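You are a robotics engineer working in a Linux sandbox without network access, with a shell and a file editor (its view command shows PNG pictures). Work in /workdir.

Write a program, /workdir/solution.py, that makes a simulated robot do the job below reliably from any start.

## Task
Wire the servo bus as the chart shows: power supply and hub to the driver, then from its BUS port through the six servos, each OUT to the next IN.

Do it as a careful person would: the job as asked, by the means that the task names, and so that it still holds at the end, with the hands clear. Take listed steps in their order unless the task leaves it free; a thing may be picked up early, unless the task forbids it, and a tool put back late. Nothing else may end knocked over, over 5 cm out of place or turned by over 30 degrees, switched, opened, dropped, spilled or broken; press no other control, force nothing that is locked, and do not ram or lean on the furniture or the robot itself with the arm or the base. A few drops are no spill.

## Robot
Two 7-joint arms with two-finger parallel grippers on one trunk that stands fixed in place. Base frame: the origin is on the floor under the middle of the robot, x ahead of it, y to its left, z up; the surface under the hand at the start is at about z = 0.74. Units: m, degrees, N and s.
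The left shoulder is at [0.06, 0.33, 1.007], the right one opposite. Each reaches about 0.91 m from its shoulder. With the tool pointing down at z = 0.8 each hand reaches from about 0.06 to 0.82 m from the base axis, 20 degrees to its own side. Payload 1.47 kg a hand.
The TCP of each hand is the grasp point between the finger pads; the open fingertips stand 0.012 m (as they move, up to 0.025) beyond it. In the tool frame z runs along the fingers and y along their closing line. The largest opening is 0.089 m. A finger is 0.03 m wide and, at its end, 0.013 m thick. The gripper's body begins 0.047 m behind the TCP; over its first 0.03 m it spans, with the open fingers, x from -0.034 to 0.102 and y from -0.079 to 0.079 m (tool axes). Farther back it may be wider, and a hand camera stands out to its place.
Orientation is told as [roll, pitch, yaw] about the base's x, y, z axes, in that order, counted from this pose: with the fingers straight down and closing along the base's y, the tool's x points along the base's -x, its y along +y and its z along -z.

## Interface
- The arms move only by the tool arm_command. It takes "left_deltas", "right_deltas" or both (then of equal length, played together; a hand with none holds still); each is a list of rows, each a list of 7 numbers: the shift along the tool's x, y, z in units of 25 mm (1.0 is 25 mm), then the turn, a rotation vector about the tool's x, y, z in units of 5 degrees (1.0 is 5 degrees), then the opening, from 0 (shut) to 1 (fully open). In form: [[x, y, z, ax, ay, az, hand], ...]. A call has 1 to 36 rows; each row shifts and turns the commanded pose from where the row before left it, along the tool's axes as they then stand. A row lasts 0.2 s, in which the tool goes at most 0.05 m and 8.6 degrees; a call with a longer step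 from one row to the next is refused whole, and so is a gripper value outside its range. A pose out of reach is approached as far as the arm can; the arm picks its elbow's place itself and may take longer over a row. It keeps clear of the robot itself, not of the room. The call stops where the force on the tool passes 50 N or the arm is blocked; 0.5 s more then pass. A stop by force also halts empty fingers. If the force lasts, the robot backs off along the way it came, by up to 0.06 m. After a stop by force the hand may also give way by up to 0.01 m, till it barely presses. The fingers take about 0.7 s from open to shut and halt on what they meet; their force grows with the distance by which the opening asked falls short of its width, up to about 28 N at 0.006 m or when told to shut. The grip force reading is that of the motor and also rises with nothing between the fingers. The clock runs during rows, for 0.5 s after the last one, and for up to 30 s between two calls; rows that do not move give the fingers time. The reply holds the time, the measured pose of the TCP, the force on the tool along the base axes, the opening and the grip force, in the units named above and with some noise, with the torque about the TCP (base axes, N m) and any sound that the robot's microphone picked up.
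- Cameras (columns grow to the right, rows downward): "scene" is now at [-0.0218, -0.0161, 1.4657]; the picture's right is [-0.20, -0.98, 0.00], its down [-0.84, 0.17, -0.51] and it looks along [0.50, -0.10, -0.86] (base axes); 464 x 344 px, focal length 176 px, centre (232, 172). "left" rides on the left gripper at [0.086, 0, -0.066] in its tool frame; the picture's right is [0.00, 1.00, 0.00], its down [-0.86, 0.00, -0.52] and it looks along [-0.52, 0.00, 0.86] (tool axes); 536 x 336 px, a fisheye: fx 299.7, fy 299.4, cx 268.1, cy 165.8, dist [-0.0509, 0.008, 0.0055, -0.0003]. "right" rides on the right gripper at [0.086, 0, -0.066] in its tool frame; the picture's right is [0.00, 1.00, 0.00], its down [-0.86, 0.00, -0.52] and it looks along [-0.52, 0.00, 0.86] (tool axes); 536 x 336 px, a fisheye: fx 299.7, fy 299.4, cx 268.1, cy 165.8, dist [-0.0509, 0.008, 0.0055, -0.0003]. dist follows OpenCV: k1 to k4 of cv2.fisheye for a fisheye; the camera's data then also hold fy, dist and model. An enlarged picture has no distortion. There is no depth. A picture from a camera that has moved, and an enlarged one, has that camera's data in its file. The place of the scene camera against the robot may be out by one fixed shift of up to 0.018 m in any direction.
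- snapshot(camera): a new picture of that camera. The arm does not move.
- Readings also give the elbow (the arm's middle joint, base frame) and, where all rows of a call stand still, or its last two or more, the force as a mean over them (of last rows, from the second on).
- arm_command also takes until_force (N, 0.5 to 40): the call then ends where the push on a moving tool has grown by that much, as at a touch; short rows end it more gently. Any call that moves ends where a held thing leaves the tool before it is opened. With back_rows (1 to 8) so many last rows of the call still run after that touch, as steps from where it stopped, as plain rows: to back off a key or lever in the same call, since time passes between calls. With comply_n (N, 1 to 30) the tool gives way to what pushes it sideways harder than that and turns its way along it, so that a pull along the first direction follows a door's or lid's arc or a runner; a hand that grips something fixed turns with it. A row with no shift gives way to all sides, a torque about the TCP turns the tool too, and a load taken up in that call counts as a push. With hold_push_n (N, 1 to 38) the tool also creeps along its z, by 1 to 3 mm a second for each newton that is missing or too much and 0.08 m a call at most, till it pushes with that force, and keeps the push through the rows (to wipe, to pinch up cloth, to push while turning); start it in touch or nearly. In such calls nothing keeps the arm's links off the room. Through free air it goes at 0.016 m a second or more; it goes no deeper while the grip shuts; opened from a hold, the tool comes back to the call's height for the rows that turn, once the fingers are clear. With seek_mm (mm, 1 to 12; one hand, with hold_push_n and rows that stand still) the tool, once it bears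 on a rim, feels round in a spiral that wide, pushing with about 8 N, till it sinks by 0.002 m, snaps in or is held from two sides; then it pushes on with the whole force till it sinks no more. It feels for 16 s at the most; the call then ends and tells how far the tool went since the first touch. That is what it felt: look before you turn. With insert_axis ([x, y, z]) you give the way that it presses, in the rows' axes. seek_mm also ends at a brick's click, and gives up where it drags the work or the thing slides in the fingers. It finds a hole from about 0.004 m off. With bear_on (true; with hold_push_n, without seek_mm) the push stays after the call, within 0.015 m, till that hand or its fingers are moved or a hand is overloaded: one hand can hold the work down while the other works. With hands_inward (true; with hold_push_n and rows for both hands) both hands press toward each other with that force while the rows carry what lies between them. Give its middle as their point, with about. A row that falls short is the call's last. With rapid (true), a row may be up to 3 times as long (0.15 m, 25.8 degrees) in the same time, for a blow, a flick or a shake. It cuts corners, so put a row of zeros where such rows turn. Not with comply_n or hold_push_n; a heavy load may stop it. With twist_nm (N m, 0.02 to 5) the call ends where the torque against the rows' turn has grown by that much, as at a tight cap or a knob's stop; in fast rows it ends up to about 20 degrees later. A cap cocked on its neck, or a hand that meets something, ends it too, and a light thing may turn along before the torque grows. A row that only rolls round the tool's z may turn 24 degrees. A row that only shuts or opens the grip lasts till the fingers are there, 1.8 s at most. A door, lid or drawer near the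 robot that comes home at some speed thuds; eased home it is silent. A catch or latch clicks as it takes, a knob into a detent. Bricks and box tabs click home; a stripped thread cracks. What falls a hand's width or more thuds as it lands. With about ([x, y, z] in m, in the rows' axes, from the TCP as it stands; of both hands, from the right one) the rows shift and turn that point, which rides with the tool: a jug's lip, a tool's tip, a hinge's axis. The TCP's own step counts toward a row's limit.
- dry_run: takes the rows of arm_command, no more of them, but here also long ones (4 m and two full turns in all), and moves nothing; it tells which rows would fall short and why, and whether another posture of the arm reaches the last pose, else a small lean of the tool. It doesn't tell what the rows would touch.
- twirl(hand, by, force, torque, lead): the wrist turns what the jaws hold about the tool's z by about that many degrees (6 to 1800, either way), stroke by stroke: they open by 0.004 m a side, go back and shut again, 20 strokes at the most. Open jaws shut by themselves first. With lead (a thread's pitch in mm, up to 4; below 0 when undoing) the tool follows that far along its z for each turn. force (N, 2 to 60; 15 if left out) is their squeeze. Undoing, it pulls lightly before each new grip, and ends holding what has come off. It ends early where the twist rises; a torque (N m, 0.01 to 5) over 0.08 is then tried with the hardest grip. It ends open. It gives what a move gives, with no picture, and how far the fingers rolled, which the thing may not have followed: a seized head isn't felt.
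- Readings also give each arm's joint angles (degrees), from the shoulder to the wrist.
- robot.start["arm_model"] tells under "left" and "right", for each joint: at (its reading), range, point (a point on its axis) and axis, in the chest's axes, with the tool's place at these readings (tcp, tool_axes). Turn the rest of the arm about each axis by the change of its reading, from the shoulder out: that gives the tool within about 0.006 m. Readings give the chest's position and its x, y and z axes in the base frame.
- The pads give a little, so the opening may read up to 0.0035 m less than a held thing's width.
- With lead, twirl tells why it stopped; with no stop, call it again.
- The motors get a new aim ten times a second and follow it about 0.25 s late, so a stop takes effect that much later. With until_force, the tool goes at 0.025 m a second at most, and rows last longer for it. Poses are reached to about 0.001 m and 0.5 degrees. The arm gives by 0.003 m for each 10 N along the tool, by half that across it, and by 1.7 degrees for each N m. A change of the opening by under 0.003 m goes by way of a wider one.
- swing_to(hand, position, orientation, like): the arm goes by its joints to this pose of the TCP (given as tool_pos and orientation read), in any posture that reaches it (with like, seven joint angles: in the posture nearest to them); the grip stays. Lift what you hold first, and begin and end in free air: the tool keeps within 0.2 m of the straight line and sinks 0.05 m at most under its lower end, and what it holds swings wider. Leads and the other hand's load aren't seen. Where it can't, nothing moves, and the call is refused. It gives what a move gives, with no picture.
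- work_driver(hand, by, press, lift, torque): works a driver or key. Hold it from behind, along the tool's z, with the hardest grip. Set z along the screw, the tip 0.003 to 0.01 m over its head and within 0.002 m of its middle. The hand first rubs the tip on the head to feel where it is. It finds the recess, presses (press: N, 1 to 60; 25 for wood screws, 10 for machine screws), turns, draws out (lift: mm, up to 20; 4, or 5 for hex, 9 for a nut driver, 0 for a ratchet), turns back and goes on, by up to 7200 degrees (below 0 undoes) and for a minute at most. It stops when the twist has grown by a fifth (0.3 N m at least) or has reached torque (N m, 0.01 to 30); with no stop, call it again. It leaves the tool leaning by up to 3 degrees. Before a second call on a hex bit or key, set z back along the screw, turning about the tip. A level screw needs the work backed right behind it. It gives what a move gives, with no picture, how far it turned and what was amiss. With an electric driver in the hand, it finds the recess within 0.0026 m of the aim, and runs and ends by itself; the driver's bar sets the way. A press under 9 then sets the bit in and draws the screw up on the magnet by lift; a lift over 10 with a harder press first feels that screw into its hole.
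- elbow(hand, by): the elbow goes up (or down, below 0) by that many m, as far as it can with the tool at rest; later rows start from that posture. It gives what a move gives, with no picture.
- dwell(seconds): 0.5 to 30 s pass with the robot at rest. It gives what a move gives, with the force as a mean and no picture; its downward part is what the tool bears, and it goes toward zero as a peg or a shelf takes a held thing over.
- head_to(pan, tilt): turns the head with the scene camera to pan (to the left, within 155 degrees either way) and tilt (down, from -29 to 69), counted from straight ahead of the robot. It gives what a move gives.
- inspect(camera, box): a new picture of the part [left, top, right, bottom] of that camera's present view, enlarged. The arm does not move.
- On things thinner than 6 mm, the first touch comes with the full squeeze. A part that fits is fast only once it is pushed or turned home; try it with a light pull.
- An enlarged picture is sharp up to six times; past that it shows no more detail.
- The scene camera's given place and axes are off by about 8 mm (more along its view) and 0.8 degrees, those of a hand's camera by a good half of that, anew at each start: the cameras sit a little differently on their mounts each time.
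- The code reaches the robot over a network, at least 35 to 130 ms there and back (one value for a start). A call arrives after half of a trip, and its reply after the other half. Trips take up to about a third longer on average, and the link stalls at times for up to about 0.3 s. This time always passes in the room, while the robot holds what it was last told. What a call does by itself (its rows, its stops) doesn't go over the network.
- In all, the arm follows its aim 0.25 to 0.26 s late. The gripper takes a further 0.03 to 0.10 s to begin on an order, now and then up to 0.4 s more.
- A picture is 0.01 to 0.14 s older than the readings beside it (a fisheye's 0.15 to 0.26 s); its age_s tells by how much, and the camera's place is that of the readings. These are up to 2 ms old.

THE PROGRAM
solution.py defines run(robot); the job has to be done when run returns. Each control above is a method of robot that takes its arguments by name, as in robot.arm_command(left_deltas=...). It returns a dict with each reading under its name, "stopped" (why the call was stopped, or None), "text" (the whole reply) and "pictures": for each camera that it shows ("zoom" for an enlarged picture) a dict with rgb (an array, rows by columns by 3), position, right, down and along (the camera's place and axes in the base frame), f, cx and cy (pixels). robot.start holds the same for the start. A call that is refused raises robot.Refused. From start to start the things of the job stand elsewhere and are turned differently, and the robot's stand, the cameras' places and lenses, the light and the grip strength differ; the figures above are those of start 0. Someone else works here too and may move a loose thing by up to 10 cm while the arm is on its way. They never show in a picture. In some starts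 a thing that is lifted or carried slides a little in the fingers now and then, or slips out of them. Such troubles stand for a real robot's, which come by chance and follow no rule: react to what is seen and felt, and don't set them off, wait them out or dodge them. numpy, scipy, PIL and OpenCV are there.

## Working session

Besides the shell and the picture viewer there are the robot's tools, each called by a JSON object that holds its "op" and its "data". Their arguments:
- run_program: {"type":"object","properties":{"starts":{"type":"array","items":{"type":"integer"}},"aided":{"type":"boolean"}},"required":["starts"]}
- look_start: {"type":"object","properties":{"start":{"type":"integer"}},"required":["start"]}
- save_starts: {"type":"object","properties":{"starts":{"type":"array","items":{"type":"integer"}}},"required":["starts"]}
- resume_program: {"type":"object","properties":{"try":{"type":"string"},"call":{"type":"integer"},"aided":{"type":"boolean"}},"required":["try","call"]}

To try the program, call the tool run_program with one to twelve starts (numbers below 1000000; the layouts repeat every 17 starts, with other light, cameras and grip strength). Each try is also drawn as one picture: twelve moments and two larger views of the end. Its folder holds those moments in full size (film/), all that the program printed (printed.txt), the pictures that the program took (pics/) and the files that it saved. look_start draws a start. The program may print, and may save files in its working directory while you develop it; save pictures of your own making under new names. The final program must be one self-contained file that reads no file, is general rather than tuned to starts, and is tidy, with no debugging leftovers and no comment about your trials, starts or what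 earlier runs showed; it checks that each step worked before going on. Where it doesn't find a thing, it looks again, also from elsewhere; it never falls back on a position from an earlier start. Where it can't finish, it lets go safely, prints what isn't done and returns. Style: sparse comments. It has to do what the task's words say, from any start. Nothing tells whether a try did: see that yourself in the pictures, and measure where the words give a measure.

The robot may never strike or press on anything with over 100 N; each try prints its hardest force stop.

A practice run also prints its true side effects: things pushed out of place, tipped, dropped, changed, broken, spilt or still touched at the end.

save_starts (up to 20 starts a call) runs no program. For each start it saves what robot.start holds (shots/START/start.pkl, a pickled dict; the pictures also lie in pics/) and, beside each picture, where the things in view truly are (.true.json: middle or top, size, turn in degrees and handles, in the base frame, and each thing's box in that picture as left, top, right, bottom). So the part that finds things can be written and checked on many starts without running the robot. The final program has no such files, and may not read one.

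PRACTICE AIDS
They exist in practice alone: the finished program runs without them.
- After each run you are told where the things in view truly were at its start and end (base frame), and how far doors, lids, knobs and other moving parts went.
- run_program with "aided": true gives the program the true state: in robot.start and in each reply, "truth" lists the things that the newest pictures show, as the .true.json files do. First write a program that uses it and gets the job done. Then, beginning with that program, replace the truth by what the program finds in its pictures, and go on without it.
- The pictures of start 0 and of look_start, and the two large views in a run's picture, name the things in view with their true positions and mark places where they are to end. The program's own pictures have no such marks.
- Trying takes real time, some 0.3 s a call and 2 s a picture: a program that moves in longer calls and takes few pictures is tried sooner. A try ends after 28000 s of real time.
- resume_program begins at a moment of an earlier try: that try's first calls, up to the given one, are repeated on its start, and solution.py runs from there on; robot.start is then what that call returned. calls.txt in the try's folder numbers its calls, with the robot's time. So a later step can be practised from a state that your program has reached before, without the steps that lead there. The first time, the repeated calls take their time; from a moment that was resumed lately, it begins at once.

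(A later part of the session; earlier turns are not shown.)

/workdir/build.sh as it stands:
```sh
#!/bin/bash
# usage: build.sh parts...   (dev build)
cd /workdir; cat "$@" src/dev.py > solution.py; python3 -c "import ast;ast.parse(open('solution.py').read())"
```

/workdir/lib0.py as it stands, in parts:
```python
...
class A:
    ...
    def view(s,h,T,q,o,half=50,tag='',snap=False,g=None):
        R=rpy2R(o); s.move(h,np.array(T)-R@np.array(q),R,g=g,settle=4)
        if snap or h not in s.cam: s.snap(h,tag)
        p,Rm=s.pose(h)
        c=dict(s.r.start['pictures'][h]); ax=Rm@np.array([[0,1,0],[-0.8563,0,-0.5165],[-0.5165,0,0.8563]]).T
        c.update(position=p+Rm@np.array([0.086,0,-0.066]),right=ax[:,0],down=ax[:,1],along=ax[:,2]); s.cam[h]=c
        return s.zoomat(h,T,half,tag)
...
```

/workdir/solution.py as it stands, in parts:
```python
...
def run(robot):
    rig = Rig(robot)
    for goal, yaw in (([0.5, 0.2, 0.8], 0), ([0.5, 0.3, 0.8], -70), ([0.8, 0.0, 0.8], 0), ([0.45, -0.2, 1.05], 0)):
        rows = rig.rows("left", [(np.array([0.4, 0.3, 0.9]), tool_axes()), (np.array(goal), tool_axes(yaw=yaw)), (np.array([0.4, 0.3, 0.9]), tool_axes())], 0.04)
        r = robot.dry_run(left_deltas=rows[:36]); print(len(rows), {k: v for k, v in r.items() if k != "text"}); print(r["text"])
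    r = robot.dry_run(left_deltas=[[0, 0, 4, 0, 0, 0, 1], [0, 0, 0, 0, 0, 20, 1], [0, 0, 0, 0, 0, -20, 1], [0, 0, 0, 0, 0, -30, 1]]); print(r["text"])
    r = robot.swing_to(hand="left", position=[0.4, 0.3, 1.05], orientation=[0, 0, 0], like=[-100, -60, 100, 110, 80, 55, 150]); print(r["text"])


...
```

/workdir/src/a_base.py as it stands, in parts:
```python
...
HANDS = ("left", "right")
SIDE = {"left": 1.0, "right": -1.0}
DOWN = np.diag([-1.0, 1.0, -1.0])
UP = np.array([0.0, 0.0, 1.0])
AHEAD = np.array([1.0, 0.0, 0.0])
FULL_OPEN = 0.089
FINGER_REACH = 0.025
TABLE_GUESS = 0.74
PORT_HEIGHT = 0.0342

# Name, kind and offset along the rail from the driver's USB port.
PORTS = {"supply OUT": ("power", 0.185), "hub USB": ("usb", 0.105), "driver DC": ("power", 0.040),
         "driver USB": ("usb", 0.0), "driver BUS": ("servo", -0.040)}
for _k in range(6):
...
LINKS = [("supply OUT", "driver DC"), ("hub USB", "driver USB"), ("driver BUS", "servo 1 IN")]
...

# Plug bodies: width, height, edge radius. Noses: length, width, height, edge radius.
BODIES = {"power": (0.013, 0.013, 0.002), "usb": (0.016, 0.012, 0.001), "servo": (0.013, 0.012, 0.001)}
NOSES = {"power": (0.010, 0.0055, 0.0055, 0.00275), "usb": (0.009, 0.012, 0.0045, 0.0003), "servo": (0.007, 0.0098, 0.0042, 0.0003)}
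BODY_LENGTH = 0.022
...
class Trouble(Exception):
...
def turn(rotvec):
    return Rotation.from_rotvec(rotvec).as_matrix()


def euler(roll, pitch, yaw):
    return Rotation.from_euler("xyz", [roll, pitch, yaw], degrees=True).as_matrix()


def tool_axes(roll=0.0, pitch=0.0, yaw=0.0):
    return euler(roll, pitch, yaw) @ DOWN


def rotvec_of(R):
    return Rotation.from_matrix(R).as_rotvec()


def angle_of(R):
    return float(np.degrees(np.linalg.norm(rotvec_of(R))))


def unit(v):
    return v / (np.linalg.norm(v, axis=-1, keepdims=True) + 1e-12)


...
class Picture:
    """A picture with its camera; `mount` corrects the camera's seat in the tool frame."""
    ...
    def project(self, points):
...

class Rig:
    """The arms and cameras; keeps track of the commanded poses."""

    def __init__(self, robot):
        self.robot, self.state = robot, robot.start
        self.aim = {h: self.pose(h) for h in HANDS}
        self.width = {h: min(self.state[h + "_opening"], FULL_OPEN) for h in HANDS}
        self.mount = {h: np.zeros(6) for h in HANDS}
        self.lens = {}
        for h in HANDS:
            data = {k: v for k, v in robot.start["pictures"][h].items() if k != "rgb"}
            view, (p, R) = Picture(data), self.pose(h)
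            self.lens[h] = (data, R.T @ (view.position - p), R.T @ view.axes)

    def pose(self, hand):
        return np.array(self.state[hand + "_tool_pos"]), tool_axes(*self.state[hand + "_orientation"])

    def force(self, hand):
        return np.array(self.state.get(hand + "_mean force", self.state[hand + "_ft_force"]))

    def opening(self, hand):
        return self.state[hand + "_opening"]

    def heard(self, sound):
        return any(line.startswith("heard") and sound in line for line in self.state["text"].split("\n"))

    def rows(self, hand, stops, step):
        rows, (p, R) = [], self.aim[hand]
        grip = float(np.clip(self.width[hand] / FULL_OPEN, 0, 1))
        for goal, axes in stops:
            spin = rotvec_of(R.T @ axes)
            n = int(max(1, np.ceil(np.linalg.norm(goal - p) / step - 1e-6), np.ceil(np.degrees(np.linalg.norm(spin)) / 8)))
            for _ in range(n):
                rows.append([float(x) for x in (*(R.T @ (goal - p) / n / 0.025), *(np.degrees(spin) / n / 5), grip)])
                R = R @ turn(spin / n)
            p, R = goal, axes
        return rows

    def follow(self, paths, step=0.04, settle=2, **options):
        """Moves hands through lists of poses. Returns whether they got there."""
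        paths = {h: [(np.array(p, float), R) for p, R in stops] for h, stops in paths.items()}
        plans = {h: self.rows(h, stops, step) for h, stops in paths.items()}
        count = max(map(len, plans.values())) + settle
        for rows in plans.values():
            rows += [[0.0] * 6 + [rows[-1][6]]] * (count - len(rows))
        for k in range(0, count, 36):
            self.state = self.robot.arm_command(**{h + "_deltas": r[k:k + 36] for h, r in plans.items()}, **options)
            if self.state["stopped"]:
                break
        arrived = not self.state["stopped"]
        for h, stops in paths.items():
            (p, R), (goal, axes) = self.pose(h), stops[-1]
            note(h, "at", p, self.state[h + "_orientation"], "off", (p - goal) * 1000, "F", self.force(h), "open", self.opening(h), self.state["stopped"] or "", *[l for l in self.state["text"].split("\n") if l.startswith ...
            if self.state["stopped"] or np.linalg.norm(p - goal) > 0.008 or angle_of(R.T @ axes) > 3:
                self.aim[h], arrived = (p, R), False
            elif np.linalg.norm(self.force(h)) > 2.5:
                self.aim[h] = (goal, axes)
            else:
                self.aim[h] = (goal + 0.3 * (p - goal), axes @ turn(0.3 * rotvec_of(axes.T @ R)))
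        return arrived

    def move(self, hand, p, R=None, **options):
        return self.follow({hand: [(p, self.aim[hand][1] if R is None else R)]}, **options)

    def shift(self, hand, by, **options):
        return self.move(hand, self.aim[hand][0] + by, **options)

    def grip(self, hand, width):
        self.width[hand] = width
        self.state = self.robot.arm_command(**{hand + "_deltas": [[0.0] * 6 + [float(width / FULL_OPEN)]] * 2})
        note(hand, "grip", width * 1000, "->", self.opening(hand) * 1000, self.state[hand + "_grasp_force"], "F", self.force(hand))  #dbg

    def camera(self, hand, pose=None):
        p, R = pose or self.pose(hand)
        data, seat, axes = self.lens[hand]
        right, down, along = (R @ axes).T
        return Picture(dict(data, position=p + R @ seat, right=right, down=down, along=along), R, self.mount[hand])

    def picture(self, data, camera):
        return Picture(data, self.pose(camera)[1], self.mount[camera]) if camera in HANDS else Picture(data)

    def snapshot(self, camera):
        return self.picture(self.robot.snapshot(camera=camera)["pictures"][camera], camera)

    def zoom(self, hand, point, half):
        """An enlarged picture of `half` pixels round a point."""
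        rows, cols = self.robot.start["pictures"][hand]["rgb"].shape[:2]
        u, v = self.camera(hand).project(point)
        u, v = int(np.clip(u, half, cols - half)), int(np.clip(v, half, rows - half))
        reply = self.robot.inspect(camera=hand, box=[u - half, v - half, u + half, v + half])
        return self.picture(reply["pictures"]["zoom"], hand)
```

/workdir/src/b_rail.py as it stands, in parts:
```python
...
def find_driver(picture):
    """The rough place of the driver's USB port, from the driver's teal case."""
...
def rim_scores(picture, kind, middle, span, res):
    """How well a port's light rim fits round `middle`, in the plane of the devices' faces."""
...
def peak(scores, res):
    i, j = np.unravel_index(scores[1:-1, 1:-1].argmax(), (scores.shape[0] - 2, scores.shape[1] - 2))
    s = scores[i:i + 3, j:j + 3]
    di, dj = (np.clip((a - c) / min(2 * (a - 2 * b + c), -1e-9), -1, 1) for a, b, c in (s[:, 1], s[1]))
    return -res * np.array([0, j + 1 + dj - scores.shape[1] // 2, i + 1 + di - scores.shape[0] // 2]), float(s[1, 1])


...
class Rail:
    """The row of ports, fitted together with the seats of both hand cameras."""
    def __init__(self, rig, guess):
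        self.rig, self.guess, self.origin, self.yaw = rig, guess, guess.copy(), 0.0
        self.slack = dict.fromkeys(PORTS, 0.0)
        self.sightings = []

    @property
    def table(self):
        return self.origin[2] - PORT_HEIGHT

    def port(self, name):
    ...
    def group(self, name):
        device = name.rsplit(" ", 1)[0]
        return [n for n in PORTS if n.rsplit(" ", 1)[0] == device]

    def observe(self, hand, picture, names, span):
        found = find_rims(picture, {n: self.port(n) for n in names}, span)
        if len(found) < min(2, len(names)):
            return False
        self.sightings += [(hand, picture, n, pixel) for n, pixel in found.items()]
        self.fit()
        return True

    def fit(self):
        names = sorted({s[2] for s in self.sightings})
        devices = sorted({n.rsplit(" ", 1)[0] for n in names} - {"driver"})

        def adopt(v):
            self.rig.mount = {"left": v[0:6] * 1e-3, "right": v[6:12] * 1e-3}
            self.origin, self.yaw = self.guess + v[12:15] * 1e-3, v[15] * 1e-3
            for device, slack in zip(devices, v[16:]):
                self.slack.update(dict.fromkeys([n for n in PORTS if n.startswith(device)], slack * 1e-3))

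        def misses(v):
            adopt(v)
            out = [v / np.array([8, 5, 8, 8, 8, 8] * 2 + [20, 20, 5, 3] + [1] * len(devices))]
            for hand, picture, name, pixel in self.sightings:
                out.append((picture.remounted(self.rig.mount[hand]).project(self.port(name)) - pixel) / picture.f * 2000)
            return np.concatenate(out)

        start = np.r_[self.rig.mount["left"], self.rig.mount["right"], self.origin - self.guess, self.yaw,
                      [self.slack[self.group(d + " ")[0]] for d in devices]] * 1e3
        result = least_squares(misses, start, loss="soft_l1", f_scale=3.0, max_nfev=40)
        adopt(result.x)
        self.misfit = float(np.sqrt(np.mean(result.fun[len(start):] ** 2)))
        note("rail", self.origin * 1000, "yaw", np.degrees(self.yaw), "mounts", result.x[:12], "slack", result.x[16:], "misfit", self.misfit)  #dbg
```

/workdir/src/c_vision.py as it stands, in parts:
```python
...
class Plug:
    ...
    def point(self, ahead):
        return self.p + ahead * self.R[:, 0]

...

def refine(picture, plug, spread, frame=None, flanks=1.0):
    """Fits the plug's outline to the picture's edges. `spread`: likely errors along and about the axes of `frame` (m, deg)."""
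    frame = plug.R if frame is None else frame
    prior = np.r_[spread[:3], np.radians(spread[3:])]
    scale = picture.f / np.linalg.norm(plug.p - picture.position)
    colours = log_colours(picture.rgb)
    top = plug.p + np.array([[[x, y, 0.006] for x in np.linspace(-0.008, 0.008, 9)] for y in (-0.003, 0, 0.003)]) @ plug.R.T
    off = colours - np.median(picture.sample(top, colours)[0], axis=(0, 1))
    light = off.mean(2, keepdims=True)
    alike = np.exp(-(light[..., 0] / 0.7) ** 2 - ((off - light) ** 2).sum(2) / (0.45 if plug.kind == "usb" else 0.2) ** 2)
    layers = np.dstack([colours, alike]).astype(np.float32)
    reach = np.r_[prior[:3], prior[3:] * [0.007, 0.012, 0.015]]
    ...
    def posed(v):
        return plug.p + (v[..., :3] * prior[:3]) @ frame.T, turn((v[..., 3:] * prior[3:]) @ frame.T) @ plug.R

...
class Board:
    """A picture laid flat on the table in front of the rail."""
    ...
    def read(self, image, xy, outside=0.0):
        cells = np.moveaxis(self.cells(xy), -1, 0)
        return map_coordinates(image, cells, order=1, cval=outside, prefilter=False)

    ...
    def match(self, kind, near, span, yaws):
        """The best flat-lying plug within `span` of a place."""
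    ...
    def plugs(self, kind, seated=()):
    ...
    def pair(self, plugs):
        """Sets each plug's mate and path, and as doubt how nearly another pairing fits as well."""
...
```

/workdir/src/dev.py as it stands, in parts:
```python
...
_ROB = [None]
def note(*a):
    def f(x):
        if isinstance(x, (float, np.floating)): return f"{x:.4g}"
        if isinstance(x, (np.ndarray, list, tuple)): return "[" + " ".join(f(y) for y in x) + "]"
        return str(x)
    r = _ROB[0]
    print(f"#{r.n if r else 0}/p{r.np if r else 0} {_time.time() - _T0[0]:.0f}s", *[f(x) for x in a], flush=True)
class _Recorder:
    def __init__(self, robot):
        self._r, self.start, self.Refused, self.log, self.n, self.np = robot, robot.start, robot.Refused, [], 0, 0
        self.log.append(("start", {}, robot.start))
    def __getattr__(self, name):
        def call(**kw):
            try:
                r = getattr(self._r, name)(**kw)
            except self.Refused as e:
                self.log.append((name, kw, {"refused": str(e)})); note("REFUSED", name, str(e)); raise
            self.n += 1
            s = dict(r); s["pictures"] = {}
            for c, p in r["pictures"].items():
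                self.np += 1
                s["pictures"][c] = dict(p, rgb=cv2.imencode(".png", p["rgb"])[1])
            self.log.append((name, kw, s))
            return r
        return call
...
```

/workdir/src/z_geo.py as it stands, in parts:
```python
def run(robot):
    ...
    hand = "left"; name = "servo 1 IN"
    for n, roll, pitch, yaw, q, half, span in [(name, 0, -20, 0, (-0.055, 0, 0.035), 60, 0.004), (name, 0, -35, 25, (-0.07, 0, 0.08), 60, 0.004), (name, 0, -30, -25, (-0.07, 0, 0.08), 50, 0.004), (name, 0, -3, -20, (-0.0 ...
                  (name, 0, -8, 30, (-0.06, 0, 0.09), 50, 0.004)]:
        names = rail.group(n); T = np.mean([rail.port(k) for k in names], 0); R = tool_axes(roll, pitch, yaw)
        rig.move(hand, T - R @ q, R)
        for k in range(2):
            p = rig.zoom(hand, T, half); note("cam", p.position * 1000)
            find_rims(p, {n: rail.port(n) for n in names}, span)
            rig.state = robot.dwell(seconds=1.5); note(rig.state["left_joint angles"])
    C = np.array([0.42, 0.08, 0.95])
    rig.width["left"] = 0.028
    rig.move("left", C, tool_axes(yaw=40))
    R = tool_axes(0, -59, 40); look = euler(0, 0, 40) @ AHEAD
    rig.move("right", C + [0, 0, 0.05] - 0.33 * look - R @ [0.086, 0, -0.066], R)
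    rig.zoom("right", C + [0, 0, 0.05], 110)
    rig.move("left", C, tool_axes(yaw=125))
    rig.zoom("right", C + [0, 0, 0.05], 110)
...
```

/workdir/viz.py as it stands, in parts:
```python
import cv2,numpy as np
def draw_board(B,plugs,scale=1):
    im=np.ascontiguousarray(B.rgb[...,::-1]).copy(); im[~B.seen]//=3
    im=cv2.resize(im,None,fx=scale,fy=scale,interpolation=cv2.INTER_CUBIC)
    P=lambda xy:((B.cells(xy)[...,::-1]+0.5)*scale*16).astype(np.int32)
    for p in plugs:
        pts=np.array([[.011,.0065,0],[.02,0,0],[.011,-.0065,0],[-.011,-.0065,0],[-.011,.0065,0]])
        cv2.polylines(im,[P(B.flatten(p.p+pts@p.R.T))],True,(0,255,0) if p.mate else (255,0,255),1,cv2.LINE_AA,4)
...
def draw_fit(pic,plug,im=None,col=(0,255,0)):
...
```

```bash
cd /workdir && python3 - <<'EOF'
p='/workdir/src/a_base.py'; s=open(p).read()
a=s.index("class Rig:")
s=s[:a]+'''class Rig:
    """The arms and cameras; keeps track of the commanded poses and of what was heard."""

    def __init__(self, robot):
        self.robot, self.state, self.sounds = robot, robot.start, []
        self.aim = {h: self.pose(h) for h in HANDS}
        self.width = {h: min(self.state[h + "_opening"], FULL_OPEN) for h in HANDS}
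        self.mount = {h: np.zeros(6) for h in HANDS}
        self.lens, self.shoulder = {}, {}
        for h in HANDS:
            data = {k: v for k, v in robot.start["pictures"][h].items() if k != "rgb"}
            view, (p, R) = Picture(data), self.pose(h)
            self.lens[h] = (data, R.T @ (view.position - p), R.T @ view.axes)
            self.shoulder[h] = np.add(robot.start["chest position"], robot.start["arm_model"][h]["point"][0])

    def pose(self, hand):
        return np.array(self.state[hand + "_tool_pos"]), tool_axes(*self.state[hand + "_orientation"])

    def force(self, hand):
        return np.array(self.state.get(hand + "_mean force", self.state[hand + "_ft_force"]))

    def opening(self, hand):
        return self.state[hand + "_opening"]

    def call(self, name, **arguments):
        reply = getattr(self.robot, name)(**arguments)
        self.sounds += [line for line in reply["text"].split("\\n") if line.startswith("heard")]
        for line in reply["text"].split("\\n"):  #dbg
            if line.startswith("heard"): note(line)  #dbg
        if "left_tool_pos" in reply:
            self.state = reply
        return reply

    def heard(self, sound, since=0):
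        return any(sound in line for line in self.sounds[since:])

    def stretch(self, hand, p, R):
        """How far the wrist would be from the shoulder."""
        x, y, z = (p - 0.247 * R[:, 2] - self.shoulder[hand]) @ R
        return float(np.hypot(np.hypot(x, y) - 0.076, z))

    def rows(self, hand, stops, step, spin_step=8.0):
        rows, (p, R) = [], self.aim[hand]
        grip = float(np.clip(self.width[hand] / FULL_OPEN, 0, 1))
        for goal, axes in stops:
            spin = rotvec_of(R.T @ axes)
            n = int(max(1, np.ceil(np.linalg.norm(goal - p) / step - 1e-6), np.ceil(np.degrees(np.linalg.norm(spin)) / spin_step)))
            for _ in range(n):
                rows.append([float(x) for x in (*(R.T @ (goal - p) / n / 0.025), *(np.degrees(spin) / n / 5), grip)])
                R = R @ turn(spin / n)
            p, R = goal, axes
        return rows

    def reaches(self, hand, stops):
        plans = (self.rows(hand, stops, step, 200 * step) for step in (0.05, 0.1, 0.2, 2.0))
        try:
            reply = self.call("dry_run", **{hand + "_deltas": next(rows for rows in plans if len(rows) <= 36)})
        except self.robot.Refused:
            return False
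        if "fall short" in reply["text"]: note("dry", reply["text"][:150])  #dbg
        return "fall short" not in reply["text"]

    def follow(self, paths, step=0.04, settle=2, **options):
        """Moves hands through lists of poses. Returns whether they got there."""
        paths = {h: [(np.array(p, float), R) for p, R in stops] for h, stops in paths.items()}
        plans = {h: self.rows(h, stops, step) for h, stops in paths.items()}
        count = max(map(len, plans.values())) + settle
        for rows in plans.values():
            rows += [[0.0] * 6 + [rows[-1][6]]] * (count - len(rows))
        for k in range(0, count, 36):
            if self.call("arm_command", **{h + "_deltas": r[k:k + 36] for h, r in plans.items()}, **options)["stopped"]:
                break
        arrived = not self.state["stopped"]
        for h, stops in paths.items():
            (p, R), (goal, axes) = self.pose(h), stops[-1]
            note(h, "at", p, self.state[h + "_orientation"], "off", np.round((p - goal) * 1000, 1), "F", self.force(h), "open", self.opening(h), self.state["stopped"] or "")  #dbg
            if self.state["stopped"] or np.linalg.norm(p - goal) > 0.008 or angle_of(R.T @ axes) > 3:
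                self.aim[h], arrived = (p, R), False
            elif np.linalg.norm(self.force(h)) > 2.5:
                self.aim[h] = (goal, axes)
            else:
                self.aim[h] = (goal + 0.3 * (p - goal), axes @ turn(0.3 * rotvec_of(axes.T @ R)))
        return arrived

    def move(self, hand, p, R=None, **options):
        return self.follow({hand: [(p, self.aim[hand][1] if R is None else R)]}, **options)

    def shift(self, hand, by, **options):
        return self.move(hand, self.aim[hand][0] + by, **options)

    def grip(self, hand, width):
        self.width[hand] = width
        self.call("arm_command", **{hand + "_deltas": [[0.0] * 6 + [float(width / FULL_OPEN)]] * 2})
        note(hand, "grip", width * 1000, "->", self.opening(hand) * 1000, self.state[hand + "_grasp_force"], "F", self.force(hand))  #dbg

    def camera(self, hand, pose=None):
        p, R = pose or self.pose(hand)
        data, seat, axes = self.lens[hand]
        right, down, along = (R @ axes).T
        return Picture(dict(data, position=p + R @ seat, right=right, down=down, along=along), R, self.mount[hand])

    def picture(self, data, camera):
        return Picture(data, self.pose(camera)[1], self.mount[camera]) if camera in HANDS else Picture(data)

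    def snapshot(self, camera):
        return self.picture(self.call("snapshot", camera=camera)["pictures"][camera], camera)

    def zoom(self, hand, point, half):
        """An enlarged picture of `half` pixels round a point."""
        rows, cols = self.robot.start["pictures"][hand]["rgb"].shape[:2]
        u, v = self.camera(hand).project(point)
        u, v = int(np.clip(u, half, cols - half)), int(np.clip(v, half, rows - half))
        reply = self.call("inspect", camera=hand, box=[u - half, v - half, u + half, v + half])
        return self.picture(reply["pictures"]["zoom"], hand)

    def fingers(self, hand):
        """Corners of the boxes that the fingers fill now."""
        p, R = self.pose(hand)
        return [p + np.array(list(itertools.product(*box))) @ R.T for box in finger_boxes(self.opening(hand), 0.0015)]


def finger_boxes(width, margin=0.0):
    h, tip = width / 2, FINGER_REACH - 0.013 * (width / FULL_OPEN) ** 3
    right = [((-0.015, 0.015), (h, h + 0.007), (tip - 0.04, tip)),
             ((-0.010, 0.010), (h, h + 0.014), (tip - 0.045, tip - 0.007)),
             ((-0.014, 0.014), (h, h + 0.022), (tip - 0.072, tip - 0.038)),
             ((-0.010, 0.010), (h, h + 0.033), (tip - 0.068, tip - 0.052))]
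    boxes = np.array(right + [(x, (-y[1], -y[0]), z) for x, y, z in right])
    return boxes + [-margin, margin]


@functools.lru_cache(None)
def hand_points(width):
    """Points all over the gripper, in the tool frame."""
    body = [((-0.008, 0.008), (-0.085, 0.085), (-0.085, -0.043)), ((-0.028, 0.028), (-0.053, 0.053), (-0.16, -0.047)),
            ((-0.058, -0.02), (-0.02, 0.02), (-0.12, -0.08)), ((0.03, 0.11), (-0.016, 0.016), (-0.12, -0.062))]
    return np.vstack([list(itertools.product(*(np.linspace(a, b, 2 + int((b - a) / 0.01)) for a, b in box)))
                      for box in [*finger_boxes(width), *body]])
'''
open(p,'w').write(s)

p='/workdir/src/b_rail.py'; s=open(p).read()
s=s.replace('''        self.sightings = []
''','''        self.sightings, self.felt = [], None
''')
s=s.replace('''        return self.origin[2] - PORT_HEIGHT
''','''        return self.origin[2] - PORT_HEIGHT if self.felt is None else self.felt

    def clearance(self, p, R, width):
        """The gripper's distance from the devices, their name plates and the chart."""
        x, _, z = (p + hand_points(width) @ R.T - self.port_at(p[1])).T
        return float(min(np.maximum(front - x, z + PORT_HEIGHT - top).min() for front, top in RAIL_PROFILE))

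    def port_at(self, y):
        return self.origin + (y - self.origin[1]) * np.array([-np.tan(self.yaw), 1, 0])
''')
s=s.replace("[20, 20, 5, 3] + [1] * len(devices))]","[20, 20, 5, 2] + [0.4] * len(devices))]\n            if self.felt is not None:\n                out[0] = np.r_[out[0], (self.origin[2] - PORT_HEIGHT - self.felt) / 0.0003]")
s=s.replace("result.fun[len(start):]","result.fun[len(start) + 1:]")
open(p,'w').write(s)

p='/workdir/src/a_base.py'; s=open(p).read()
s=s.replace('''
# Plug bodies''','''# Front (from the devices' faces) and height of the devices, their name plates and the chart.
RAIL_PROFILE = [(0.0, 0.061), (0.025, 0.101), (0.075, 0.27)]

# Plug bodies''')
s=s.replace('''PORT_HEIGHT = 0.0342
''','''PORT_HEIGHT = 0.0342
FULL_STRETCH = 0.628
# Two postures with the last joint wound either way: for turning the hand outward, and inward.
POSTURES = {1: [30, 0, -15, 115, 0, 70, -150], -1: [-70, -50, 60, 120, 45, 80, 140]}
''')
open(p,'w').write(s)

p='/workdir/src/c_vision.py'; s=open(p).read()
s=s.replace('''`spread`: likely errors along and about the axes of `frame` (m, deg)."""
    frame = plug.R if frame is None else frame
''','''
    `spread`: likely errors along the line of sight, sideways and across both (m); of roll, tilt and yaw (deg)."""
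    sight = unit(plug.p - picture.position)
    side = unit(plug.R[:, 1] - sight * (sight @ plug.R[:, 1]))
    frame = np.c_[sight, side, np.cross(sight, side)]
''').replace("def refine(picture, plug, spread, frame=None, flanks=1.0):","def refine(picture, plug, spread, flanks=1.0):").replace("to the picture's edges. \n","to the picture's edges.\n")
s=s.replace("turn((v[..., 3:] * prior[3:]) @ frame.T) @ plug.R","plug.R @ turn(v[..., 3:] * prior[3:])")
open(p,'w').write(s)
EOF
cat > src/e_job.py <<'EOF'


HOVER = 0.10
STAND_OFF = 0.010
CARRY_RISE = 0.02


def grasp_pose(plug, pitch, tips):
    """The tool's pose round a plug, with the pads just behind the body's front and their lowest corner at height `tips`."""
    s, c = np.sin(np.radians(-pitch)), np.cos(np.radians(pitch))
    heading = euler(0, 0, plug.yaw)
    p = plug.p + heading[:, 0] * (0.008 - FINGER_REACH * s - 0.015 * c)
    p[2] = tips + FINGER_REACH * c + 0.015 * abs(s)
    return p, tool_axes(0, pitch, plug.yaw)


class Hold:
    """How a plug sits in the tool frame."""

    def __init__(self, plug, pose):
        self.kind, self.p, self.R = plug.kind, pose[1].T @ (plug.p - pose[0]), pose[1].T @ plug.R

    def plug(self, pose):
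        return Plug(self.kind, pose[0] + pose[1] @ self.p, pose[1] @ self.R)

    def pose(self, tip, yaw=0.0):
        """The tool's pose that puts the level plug's tip there."""
        pitch = np.clip(-Plug(self.kind, self.p, DOWN @ self.R).tilt, -30, 3)
        R = tool_axes(0, pitch, yaw)
        return tip - self.plug((np.zeros(3), R)).tip, R


class Job:
    def __init__(self, robot):
        self.rig, self.rail, self.active = Rig(robot), None, None
        self.seated, self.done = set(), []

    # Moving about

    def rest(self, hand, wound=1):
        return np.array([0.36, 0.40 * SIDE[hand], 1.10]), tool_axes(yaw=10 * wound * SIDE[hand])

    def wound(self, hand):
        return 1 if self.rig.state[hand + "_joint angles"][6] < 0 else -1

    def route(self, hand, p, R):
        """Up, across and down."""
        (here, axes), level = self.rig.aim[hand], self.rail.table + HOVER
        stops = [(np.r_[here[:2], level], axes)] if here[2] < level - 0.002 else []
        return stops + ([(np.r_[p[:2], level], R)] if p[2] < level - 0.002 else []) + [(p, R)]

    def park(self, hand):
        joint = self.rig.state[hand + "_joint angles"][6]
        yaw = self.rig.state[hand + "_orientation"][2]
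        wound = self.wound(hand) if abs(joint) > 90 or abs(yaw) < 30 else np.sign(yaw * SIDE[hand])
        self.rig.follow({hand: self.route(hand, *self.rest(hand, wound))})
        if self.active == hand:
            self.active = None

    def use(self, hand):
        if self.active not in (None, hand):
            self.park(self.active)
        self.active = hand

    def rewind(self, hand, wound):
        self.park(hand)
        self.active = hand
        p, _ = self.rest(hand)
        try:
            self.rig.call("swing_to", hand=hand, position=p.tolist(), orientation=[0, 0, 10 * wound * SIDE[hand]], like=POSTURES[wound])
        except self.rig.robot.Refused:
            return
        self.rig.aim[hand] = self.rig.pose(hand)
        note("rewound", hand, wound, self.rig.state[hand + "_joint angles"])  #dbg

    def ready(self, hand, stops, rewind):
        """Whether the hand can go through these poses, if need be from another posture."""
        self.use(hand)
        if self.rig.reaches(hand, self.route(hand, *stops[0]) + stops[1:]):
            return True
        if not rewind:
            return False
        outward = SIDE[hand] * np.degrees(np.arctan2(-stops[0][1][1, 0], -stops[0][1][0, 0]))
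        for wound in (-1,) if outward < -50 else (1,) if outward > 40 else (-self.wound(hand), self.wound(hand)):
            self.rewind(hand, wound)
            if self.ready(hand, stops, False):
                return True
        return False

    def go(self, hand, p, R, **options):
        return self.rig.follow({hand: self.route(hand, p, R)}, **options)

    def hands_for(self, y):
        first = self.active if self.active and SIDE[self.active] * y > -0.04 else "left" if y > 0 else "right"
        return sorted(HANDS, key=lambda h: h != first)

    # Finding the rail

    def find_rail(self):
        rig = self.rig
        rig.width = dict.fromkeys(HANDS, FULL_OPEN)
        rig.follow({h: [self.rest(h, self.wound(h))] for h in HANDS})
        for head in (None, (0, 50), (25, 50), (-25, 50), (0, 35), (0, 65)):
            if head:
                rig.call("head_to", pan=head[0], tilt=head[1])
            guess = find_driver(rig.snapshot("scene"))
            if guess is not None:
                self.rail = Rail(rig, guess)
                if self.calibrate("left", "driver USB", 95):
                    break
                self.park("left")
        else:
            raise Trouble("the driver was not found")
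        self.feel_table("left")
        name = min((n for n in PORTS if n.startswith("servo")), key=lambda n: abs(self.rail.port(n)[1] + 0.2))
        if not (self.calibrate("right", name, 60) or self.calibrate("right", name, 80)):
            raise Trouble("the servos' ports were not found")

    def calibrate(self, hand, name, half):
        """Looks at one device's ports from several sides."""
        rig, rail, seen = self.rig, self.rail, 0
        views = [(-20, 0, -0.08, 0.10, 0.028), (-35, 25, -0.07, 0.08, 0.018), (-30, -20, -0.07, 0.08, 0.012),
                 (-3, -15, -0.055, 0.09, 0.012), (-8, 30, -0.06, 0.09, 0.008), (-20, 0, -0.055, 0.04, 0.005)]
        for pitch, yaw, x, z, span in views:
            names = rail.group(name)
            target = np.mean([rail.port(n) for n in names], 0)
            poses = [(target - R @ [x, 0, z], R) for R in (tool_axes(0, pitch, k * yaw * SIDE[hand]) for k in (1, 0.5, 0, -0.6))]
            self.use(hand)
            pose = next((pose for pose in poses if rig.reaches(hand, [pose])), None)
            if pose is None and not seen and self.ready(hand, poses[:1], True):
                pose = poses[0]
            if pose and rig.move(hand, *pose, settle=5):
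                seen += rail.observe(hand, rig.zoom(hand, target, half), names, span if seen else 0.028)
        return seen >= 4

    def feel_table(self, hand):
        rig, rail = self.rig, self.rail
        board = self.overview(rail.port("hub USB")[1], hand)
        room = cv2.distanceTransform(((board.clutter < 0.5) & board.on_table).astype(np.uint8), cv2.DIST_L2, 3) * board.res
        score = np.minimum(room, 0.05) - 0.1 * np.linalg.norm((board.grid - rail.port("hub USB") + 0.12 * AHEAD)[..., :2], axis=-1)
        score[board.grid[..., 0] > rail.origin[0] - 0.07] = -1
        spot = board.grid[np.unravel_index(score.argmax(), score.shape)]
        rig.width[hand] = 0.015
        above = (np.r_[spot[:2], rail.table + FINGER_REACH + 0.012], tool_axes())
        if self.ready(hand, [above], True) and self.go(hand, *above, settle=4):
            if not rig.shift(hand, -0.02 * UP, step=0.001, until_force=3):
                level = rig.pose(hand)[0][2] - FINGER_REACH + 0.0001 * max(rig.force(hand)[2], 0)
                note("table", level, rail.table)  #dbg
                if abs(level - rail.table) < 0.0035:
                    rail.felt = level
                    rail.fit()

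    # Looking at the leads

    def overview(self, y, hand=None, back=0.0):
        rig, rail = self.rig, self.rail
        for hand in [hand] if hand else self.hands_for(y):
            rig.width[hand] = FULL_OPEN
            for pitch, aside in ((16, 0), (12, 0), (8, 0.02), (4, 0.04), (0, 0.07), (-4, 0.1)):
                R = tool_axes(0, pitch, 0)
                eye = np.array([rail.origin[0] - 0.18 - back - 0.004 * (16 - pitch), y + aside * SIDE[hand], rail.table + 0.33])
                p = eye - R @ rig.lens[hand][1]
                if rig.stretch(hand, p, R) < FULL_STRETCH:
                    break
            if self.ready(hand, [(p, R)], True) and self.go(hand, p, R, settle=3):
                face = rail.origin[0]
                return Board(rig.snapshot(hand), rail, [face - 0.33, y - 0.27], [face + 0.03, y + 0.27], 0.001, rig.fingers(hand))
        raise Trouble("no hand gets a view of the leads")

    def in_port(self, name):
        return Plug(PORTS[name][0], self.rail.port(name) - AHEAD * BODY_LENGTH / 2, np.eye(3), 1.0, name)

    def leads(self, board, link):
        """The loose plugs of the link's kind and those in its ports, paired by their cables."""
        kind = PORTS[link[0]][0]
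        loose = board.plugs(kind, [self.in_port(n) for n in self.seated])
        fixed = [self.in_port(n) for n in link if n in self.seated]
        if kind != "servo":
            loose = loose[:2 - len(fixed)]
        board.pair(fixed + loose)
        debug_board(board, fixed + loose)  #dbg
        return fixed, loose

    def choose(self, link):
        """The next plug for this link, and its port."""
        middle = np.mean([self.rail.port(n)[1] for n in link])
        for aside, back in ((0, 0), (-0.15, 0.05), (0.2, 0.05), (-0.4, 0.05), (0.45, 0.05)):
            board = self.overview(middle + aside, back=back)
            fixed, loose = self.leads(board, link)
            if fixed:
                mate = fixed[0].mate or (loose[0] if loose and fixed[0].kind != "servo" else None)
                if mate:
                    return mate, next(n for n in link if n not in self.seated)
                continue
            options = []
            for plug in loose:
                if plug.mate:
                    steps = np.diff(plug.path, axis=0)
                    winding = np.unwrap(np.arctan2(steps[:, 1], steps[:, 0]))
                    port = link[0] if winding[-1] > winding[0] else link[1]
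                    lead_y = (plug.p[1] + plug.mate.p[1]) / 2
                    trailing = (port == link[0]) == (lead_y > middle + 0.02)
                    options.append((-lead_y + 0.02 * trailing + 0.1 * plug.doubt, plug, port))
                else:
                    options.append((0.3 - plug.p[1], plug, link[0]))
            if options:
                return min(options, key=lambda o: o[0])[1:]
        raise Trouble(f"no lead was found for {link[0]} to {link[1]}")

    # Handling a plug

    def carry_route(self, start, hold, name):
        lifted = start[0] + UP * (PORT_HEIGHT - 0.006 + CARRY_RISE)
        p, R = hold.pose(self.rail.port(name) - STAND_OFF * AHEAD)
        return [(lifted, start[1]), (p + CARRY_RISE * UP, R), (p, R)]

    def plan(self, plug, name):
        """A hand and a pitch with which the plug can be taken and put into the port."""
        rig, rail, options = self.rig, self.rail, []
        for hand in self.hands_for((plug.p[1] + 2 * rail.port(name)[1]) / 3):
            for pitch in (0, -4, -8, -12, -16):
                p, R = grasp_pose(plug, pitch, rail.table + 0.002)
                hold = Hold(plug, (p, R))
                stops = [(np.r_[p[:2], rail.table + HOVER], R), (p, R), *self.carry_route((p, R), hold, name),
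                         hold.pose(rail.port(name) + 0.012 * AHEAD)]
                if max(rig.stretch(hand, *s) for s in stops) < FULL_STRETCH and rail.clearance(p, R, 0.022) > 0.001:
                    options.append((hand, pitch, stops))
                    break
        options.sort(key=lambda o: o[1] < -8)
        for rewind in (False, True):
            for hand, pitch, stops in options:
                if self.ready(hand, stops, rewind):
                    return hand, pitch
        return None

    def close_look(self, hand, plug):
        rig = self.rig
        picture = rig.zoom(hand, plug.p, 75)
        board = Board(picture, self.rail, plug.p - 0.055, plug.p + 0.055, 0.0004, rig.fingers(hand))
        found = board.match(plug.kind, plug.p, 0.01, plug.yaw + np.arange(-16, 17, 4))
        fitted = refine(picture, found, [0.0015, 0.001, 0.0015, 6, 6, 3])
        note("close", found.p * 1000, found.yaw, found.score, "fit", (fitted.p - found.p) * 1000, np.degrees(rotvec_of(found.R.T @ fitted.R)), fitted.score)  #dbg
        debug_fit(picture, fitted)  #dbg
        return (fitted, board) if found.score > 0.5 else (None, board)

    def finger_room(self, board, plug):
        """The opening and the height of the fingertips that keep clear of what lies round the plug."""
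        width, heading = BODIES[plug.kind][0], euler(0, 0, plug.yaw)

        def crowding(near, far):
            x, y = np.mgrid[-0.023:0.009:0.001, near:far:0.0005]
            spots = np.stack([np.r_[x, x], np.r_[y, -y], 0 * np.r_[x, x]], -1) @ heading.T + plug.p
            return float(board.read(board.clutter * board.seen, spots).sum() * 0.5)

        edge = width / 2 + 0.002
        gaps = {gap: crowding(edge, width / 2 + gap + 0.009) for gap in (0.005, 0.0035, 0.0025)}
        note("crowding", list(gaps.values()))  #dbg
        gap = next((g for g, area in gaps.items() if area < 8), None)
        return (width + 2 * gap, 0.002) if gap else (width + 0.007, 0.0048)

    def take(self, hand, plug, pitch):
        """Looks at the plug from close by and grips it. Returns how it sits in the hand."""
        rig, rail = self.rig, self.rail
        rig.width[hand] = 0.026
        p, R = grasp_pose(plug, pitch, rail.table)
        if not self.go(hand, np.r_[p[:2], rail.table + HOVER], R, settle=3):
            return None
        plug, board = self.close_look(hand, plug)
        if plug is None:
            return None
        rig.width[hand], tips = self.finger_room(board, plug)
        p, R = grasp_pose(plug, pitch + (max(plug.tilt, -12) if plug.tilt < -5 else 0), rail.table + tips)
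        rig.follow({hand: [(np.r_[p[:2], rail.table + HOVER - 0.01], R), (p + 0.04 * UP, R)]}, settle=0)
        rig.move(hand, p, R, step=0.005, until_force=6)
        if rig.pose(hand)[0][2] - p[2] + tips > 0.0075:
            return None
        if rig.state["stopped"]:
            rig.shift(hand, 0.001 * UP)
        rig.grip(hand, 0.0)
        if not self.holding(hand, plug.kind):
            rig.grip(hand, min(rig.opening(hand) + 0.006, 0.03))
            return None
        p, R = rig.pose(hand)
        level = Plug(plug.kind, plug.p - R[:, 1] * (R[:, 1] @ (plug.p - p)), euler(0, plug.tilt, rig.state[hand + "_orientation"][2]))
        return Hold(level, (p, R))

    def holding(self, hand, kind):
        return -0.0025 < self.rig.opening(hand) - BODIES[kind][0] < 0.0015

    def check_hold(self, hand, hold):
        rig = self.rig
        expected = hold.plug(rig.pose(hand))
        picture = rig.zoom(hand, expected.point(0.005), 55)
        plug = refine(picture, expected, [0.001, 0.001, 0.003, 0.5, 7, 0.5], flanks=0.0)
        new = Hold(plug, rig.pose(hand))
        note("hold", hold.p * 1000, "->", new.p * 1000, "tilt", expected.tilt, plug.tilt, plug.score)  #dbg
        debug_fit(picture, plug)  #dbg
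        return new, plug.score, picture

    def insert(self, hand, hold, name):
        rig, rail = self.rig, self.rail
        nose = NOSES[hold.kind][0]
        if not rig.follow({hand: self.carry_route(rig.aim[hand], hold, name)}, step=0.025, settle=3):
            return False
        for attempt in range(3):
            if not self.holding(hand, hold.kind):
                return False
            hold, score, picture = self.check_hold(hand, hold)
            if score < 0.55:
                return False
            offset, sure = peak(rim_scores(picture, hold.kind, rail.port(name), 0.0035, 1e-4), 1e-4)
            note("rim", offset * 1000, sure)  #dbg
            port = rail.port(name) + (offset if sure > 0.45 else 0)
            lag = 0.5 * (rig.aim[hand][0] - rig.pose(hand)[0])
            p, R = hold.pose(port - 0.004 * AHEAD)
            rig.move(hand, p + lag, R, step=0.004, settle=1)
            since = len(rig.sounds)
            rig.shift(hand, (nose + 0.004 + 0.007) * AHEAD, step=0.002, until_force=15)
            depth = hold.plug(rig.pose(hand)).tip - port
            note("pushed", depth * 1000, "of", nose * 1000)  #dbg
            if not rig.heard("snap", since) and attempt:
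                rig.call("arm_command", **{hand + "_deltas": [[0.0] * 7] * 3}, hold_push_n=15, seek_mm=5,
                         insert_axis=(rig.pose(hand)[1].T @ AHEAD).tolist())
                rig.aim[hand] = rig.pose(hand)
                note("sought", (hold.plug(rig.pose(hand)).tip - port) * 1000, rig.state["stopped"])  #dbg
            if rig.heard("snap", since):
                return True
            rig.follow({hand: [(rig.aim[hand][0] - (max(depth[0], 0) + 0.004) * AHEAD, rig.aim[hand][1]),
                               hold.pose(port - STAND_OFF * AHEAD)]}, step=0.005)
        return False

    def let_go(self, hand):
        rig = self.rig
        push = rig.force(hand)
        if np.linalg.norm(push) > 3:
            rig.shift(hand, push * [0.00015, 0.00015, 0.0003], settle=1)
        rig.grip(hand, rig.opening(hand) + 0.004)
        rig.shift(hand, 0.03 * UP - 0.001 * AHEAD, step=0.01, settle=0)

    def put_down(self, hand, hold):
        rig, rail = self.rig, self.rail
        if rig.opening(hand) > 0.006:
            p, R = rig.aim[hand]
            p = np.r_[min(p[0], rail.origin[0] - 0.08), p[1:]]
            rig.move(hand, p, step=0.02, settle=0)
            rig.move(hand, np.r_[p[:2], rail.table + FINGER_REACH + 0.003], step=0.005, until_force=4)
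        self.let_go(hand)

    def plug_in(self, plug, name):
        note("=== plug", plug.p * 1000, plug.yaw, "->", name)  #dbg
        plan = self.plan(plug, name)
        if plan is None:
            raise Trouble(f"the plug for {name} is out of reach")
        hand, pitch = plan
        hold = self.take(hand, plug, pitch)
        if hold is None:
            note("FAIL take")  #dbg
            return False
        if self.insert(hand, hold, name):
            self.seated.add(name)
            self.let_go(hand)
            return True
        note("FAIL insert")  #dbg
        self.put_down(hand, hold)
        return False

    def wire(self, link):
        for _ in range(8):
            if all(n in self.seated for n in link):
                break
            self.plug_in(*self.choose(link))
        if not all(n in self.seated for n in link):
            raise Trouble(f"{link[0]} to {link[1]} could not be plugged in")
        self.done.append(link)


def run(robot):
    job = Job(robot)
    try:
        job.find_rail()
        for link in LINKS:
            job.wire(link)
        for y in (0.08, -0.15, -0.38): job.leads(job.overview(job.rail.origin[1] + y), LINKS[-1])  #dbg
    except Trouble as trouble:
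        print(f"Stopped: {trouble}.")
    for hand in HANDS:
        job.park(hand)
    for link in LINKS:
        if link not in job.done:
            print(f"Not wired: {link[0]} to {link[1]}.")
EOF
python3 - <<'EOF'
s=open('/workdir/src/dev.py').read()
if "debug_board" not in s:
    v=open('/workdir/viz.py').read().replace("import cv2,numpy as np\n","")
    s=s.replace("class _Recorder:",v+'''def _save(tag, im):
    r = _ROB[0]; cv2.imwrite(f"d{r.n if r else 0:04d}_{tag}.jpg", im, [cv2.IMWRITE_JPEG_QUALITY, 90])
def debug_board(board, plugs): _save("board", draw_board(board, plugs))
def debug_fit(picture, plug): _save("fit", draw_fit(picture, plug)[::-1, ::-1])
class _Recorder:''')
    open('/workdir/src/dev.py','w').write(s)
EOF
echo './build.sh src/a_base.py src/b_rail.py src/c_vision.py src/e_job.py' > mk.sh; chmod +x mk.sh; ./mk.sh; python3 -m pyflakes solution.py 2>/dev/null | head
```

```text
(no output)
```

{"op": "run_program", "data": {"starts": [0]}}

```text
start 0: the program ran to its end; ended at 188 s after 144 calls; force stops 0; side effects: none; picture: runs/010_start0/film.png
truly, at the start (base frame, m): power lead middle [0.383, 0.282, 0.743]; power plug middle [0.474, 0.279, 0.746], turned -107.0 degrees; power plug middle [0.46, 0.233, 0.746], turned -107.0 degrees; usb lead middle [0.406, 0.162, 0.743]; usb plug middle [0.494, 0.185, 0.746], turned -91.0 degrees; usb plug middle [0.494, 0.137, 0.746], turned -91.0 degrees; servo lead middle [0.368, 0.125, 0.744]; servo plug middle [0.434, 0.157, 0.746], turned -83.0 degrees; servo plug middle [0.438, 0.108, 0.746], turned -83.0 degrees; servo lead middle [0.43, -0.034, 0.743]; servo plug middle [0.487, -0.025, 0.746], turned -80.0 degrees; servo plug middle [0.496, -0.072, 0.746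], turned -80.0 degrees; servo lead middle [0.334, -0.085, 0.743]; servo plug middle [0.393, -0.042, 0.746], turned -73.0 degrees; servo plug middle [0.407, -0.088, 0.746], turned -73.0 degrees; servo lead middle [0.279, -0.169, 0.743]
truly, at the end (base frame, m): power lead middle [0.431, 0.252, 0.757]; power plug middle [0.514, 0.32, 0.774], turned -90.0 degrees; power plug middle [0.51, 0.176, 0.772], turned -91.0 degrees; usb lead middle [0.406, 0.162, 0.743]; usb plug middle [0.494, 0.185, 0.746], turned -91.0 degrees; usb plug middle [0.494, 0.137, 0.746], turned -91.0 degrees; servo lead middle [0.368, 0.125, 0.744]; servo plug middle [0.434, 0.157, 0.746], turned -83.0 degrees; servo plug middle [0.438, 0.108, 0.746], turned -83.0 degrees; servo lead middle [0.43, -0.034, 0.743]; servo plug middle [0.487, -0.025, 0.746], turned -80.0 degrees; servo plug middle [0.496, -0.072, 0.746], turned -80.0 degrees; servo lead middle [0.334, -0.085, 0.743]; servo plug middle [0.393, -0.042, 0.746], turned -73.0 degrees; servo plug middle [0.407, -0.088, 0.746], turned -73.0 degrees; servo lead middle [0.279, -0.169, 0.743]
```

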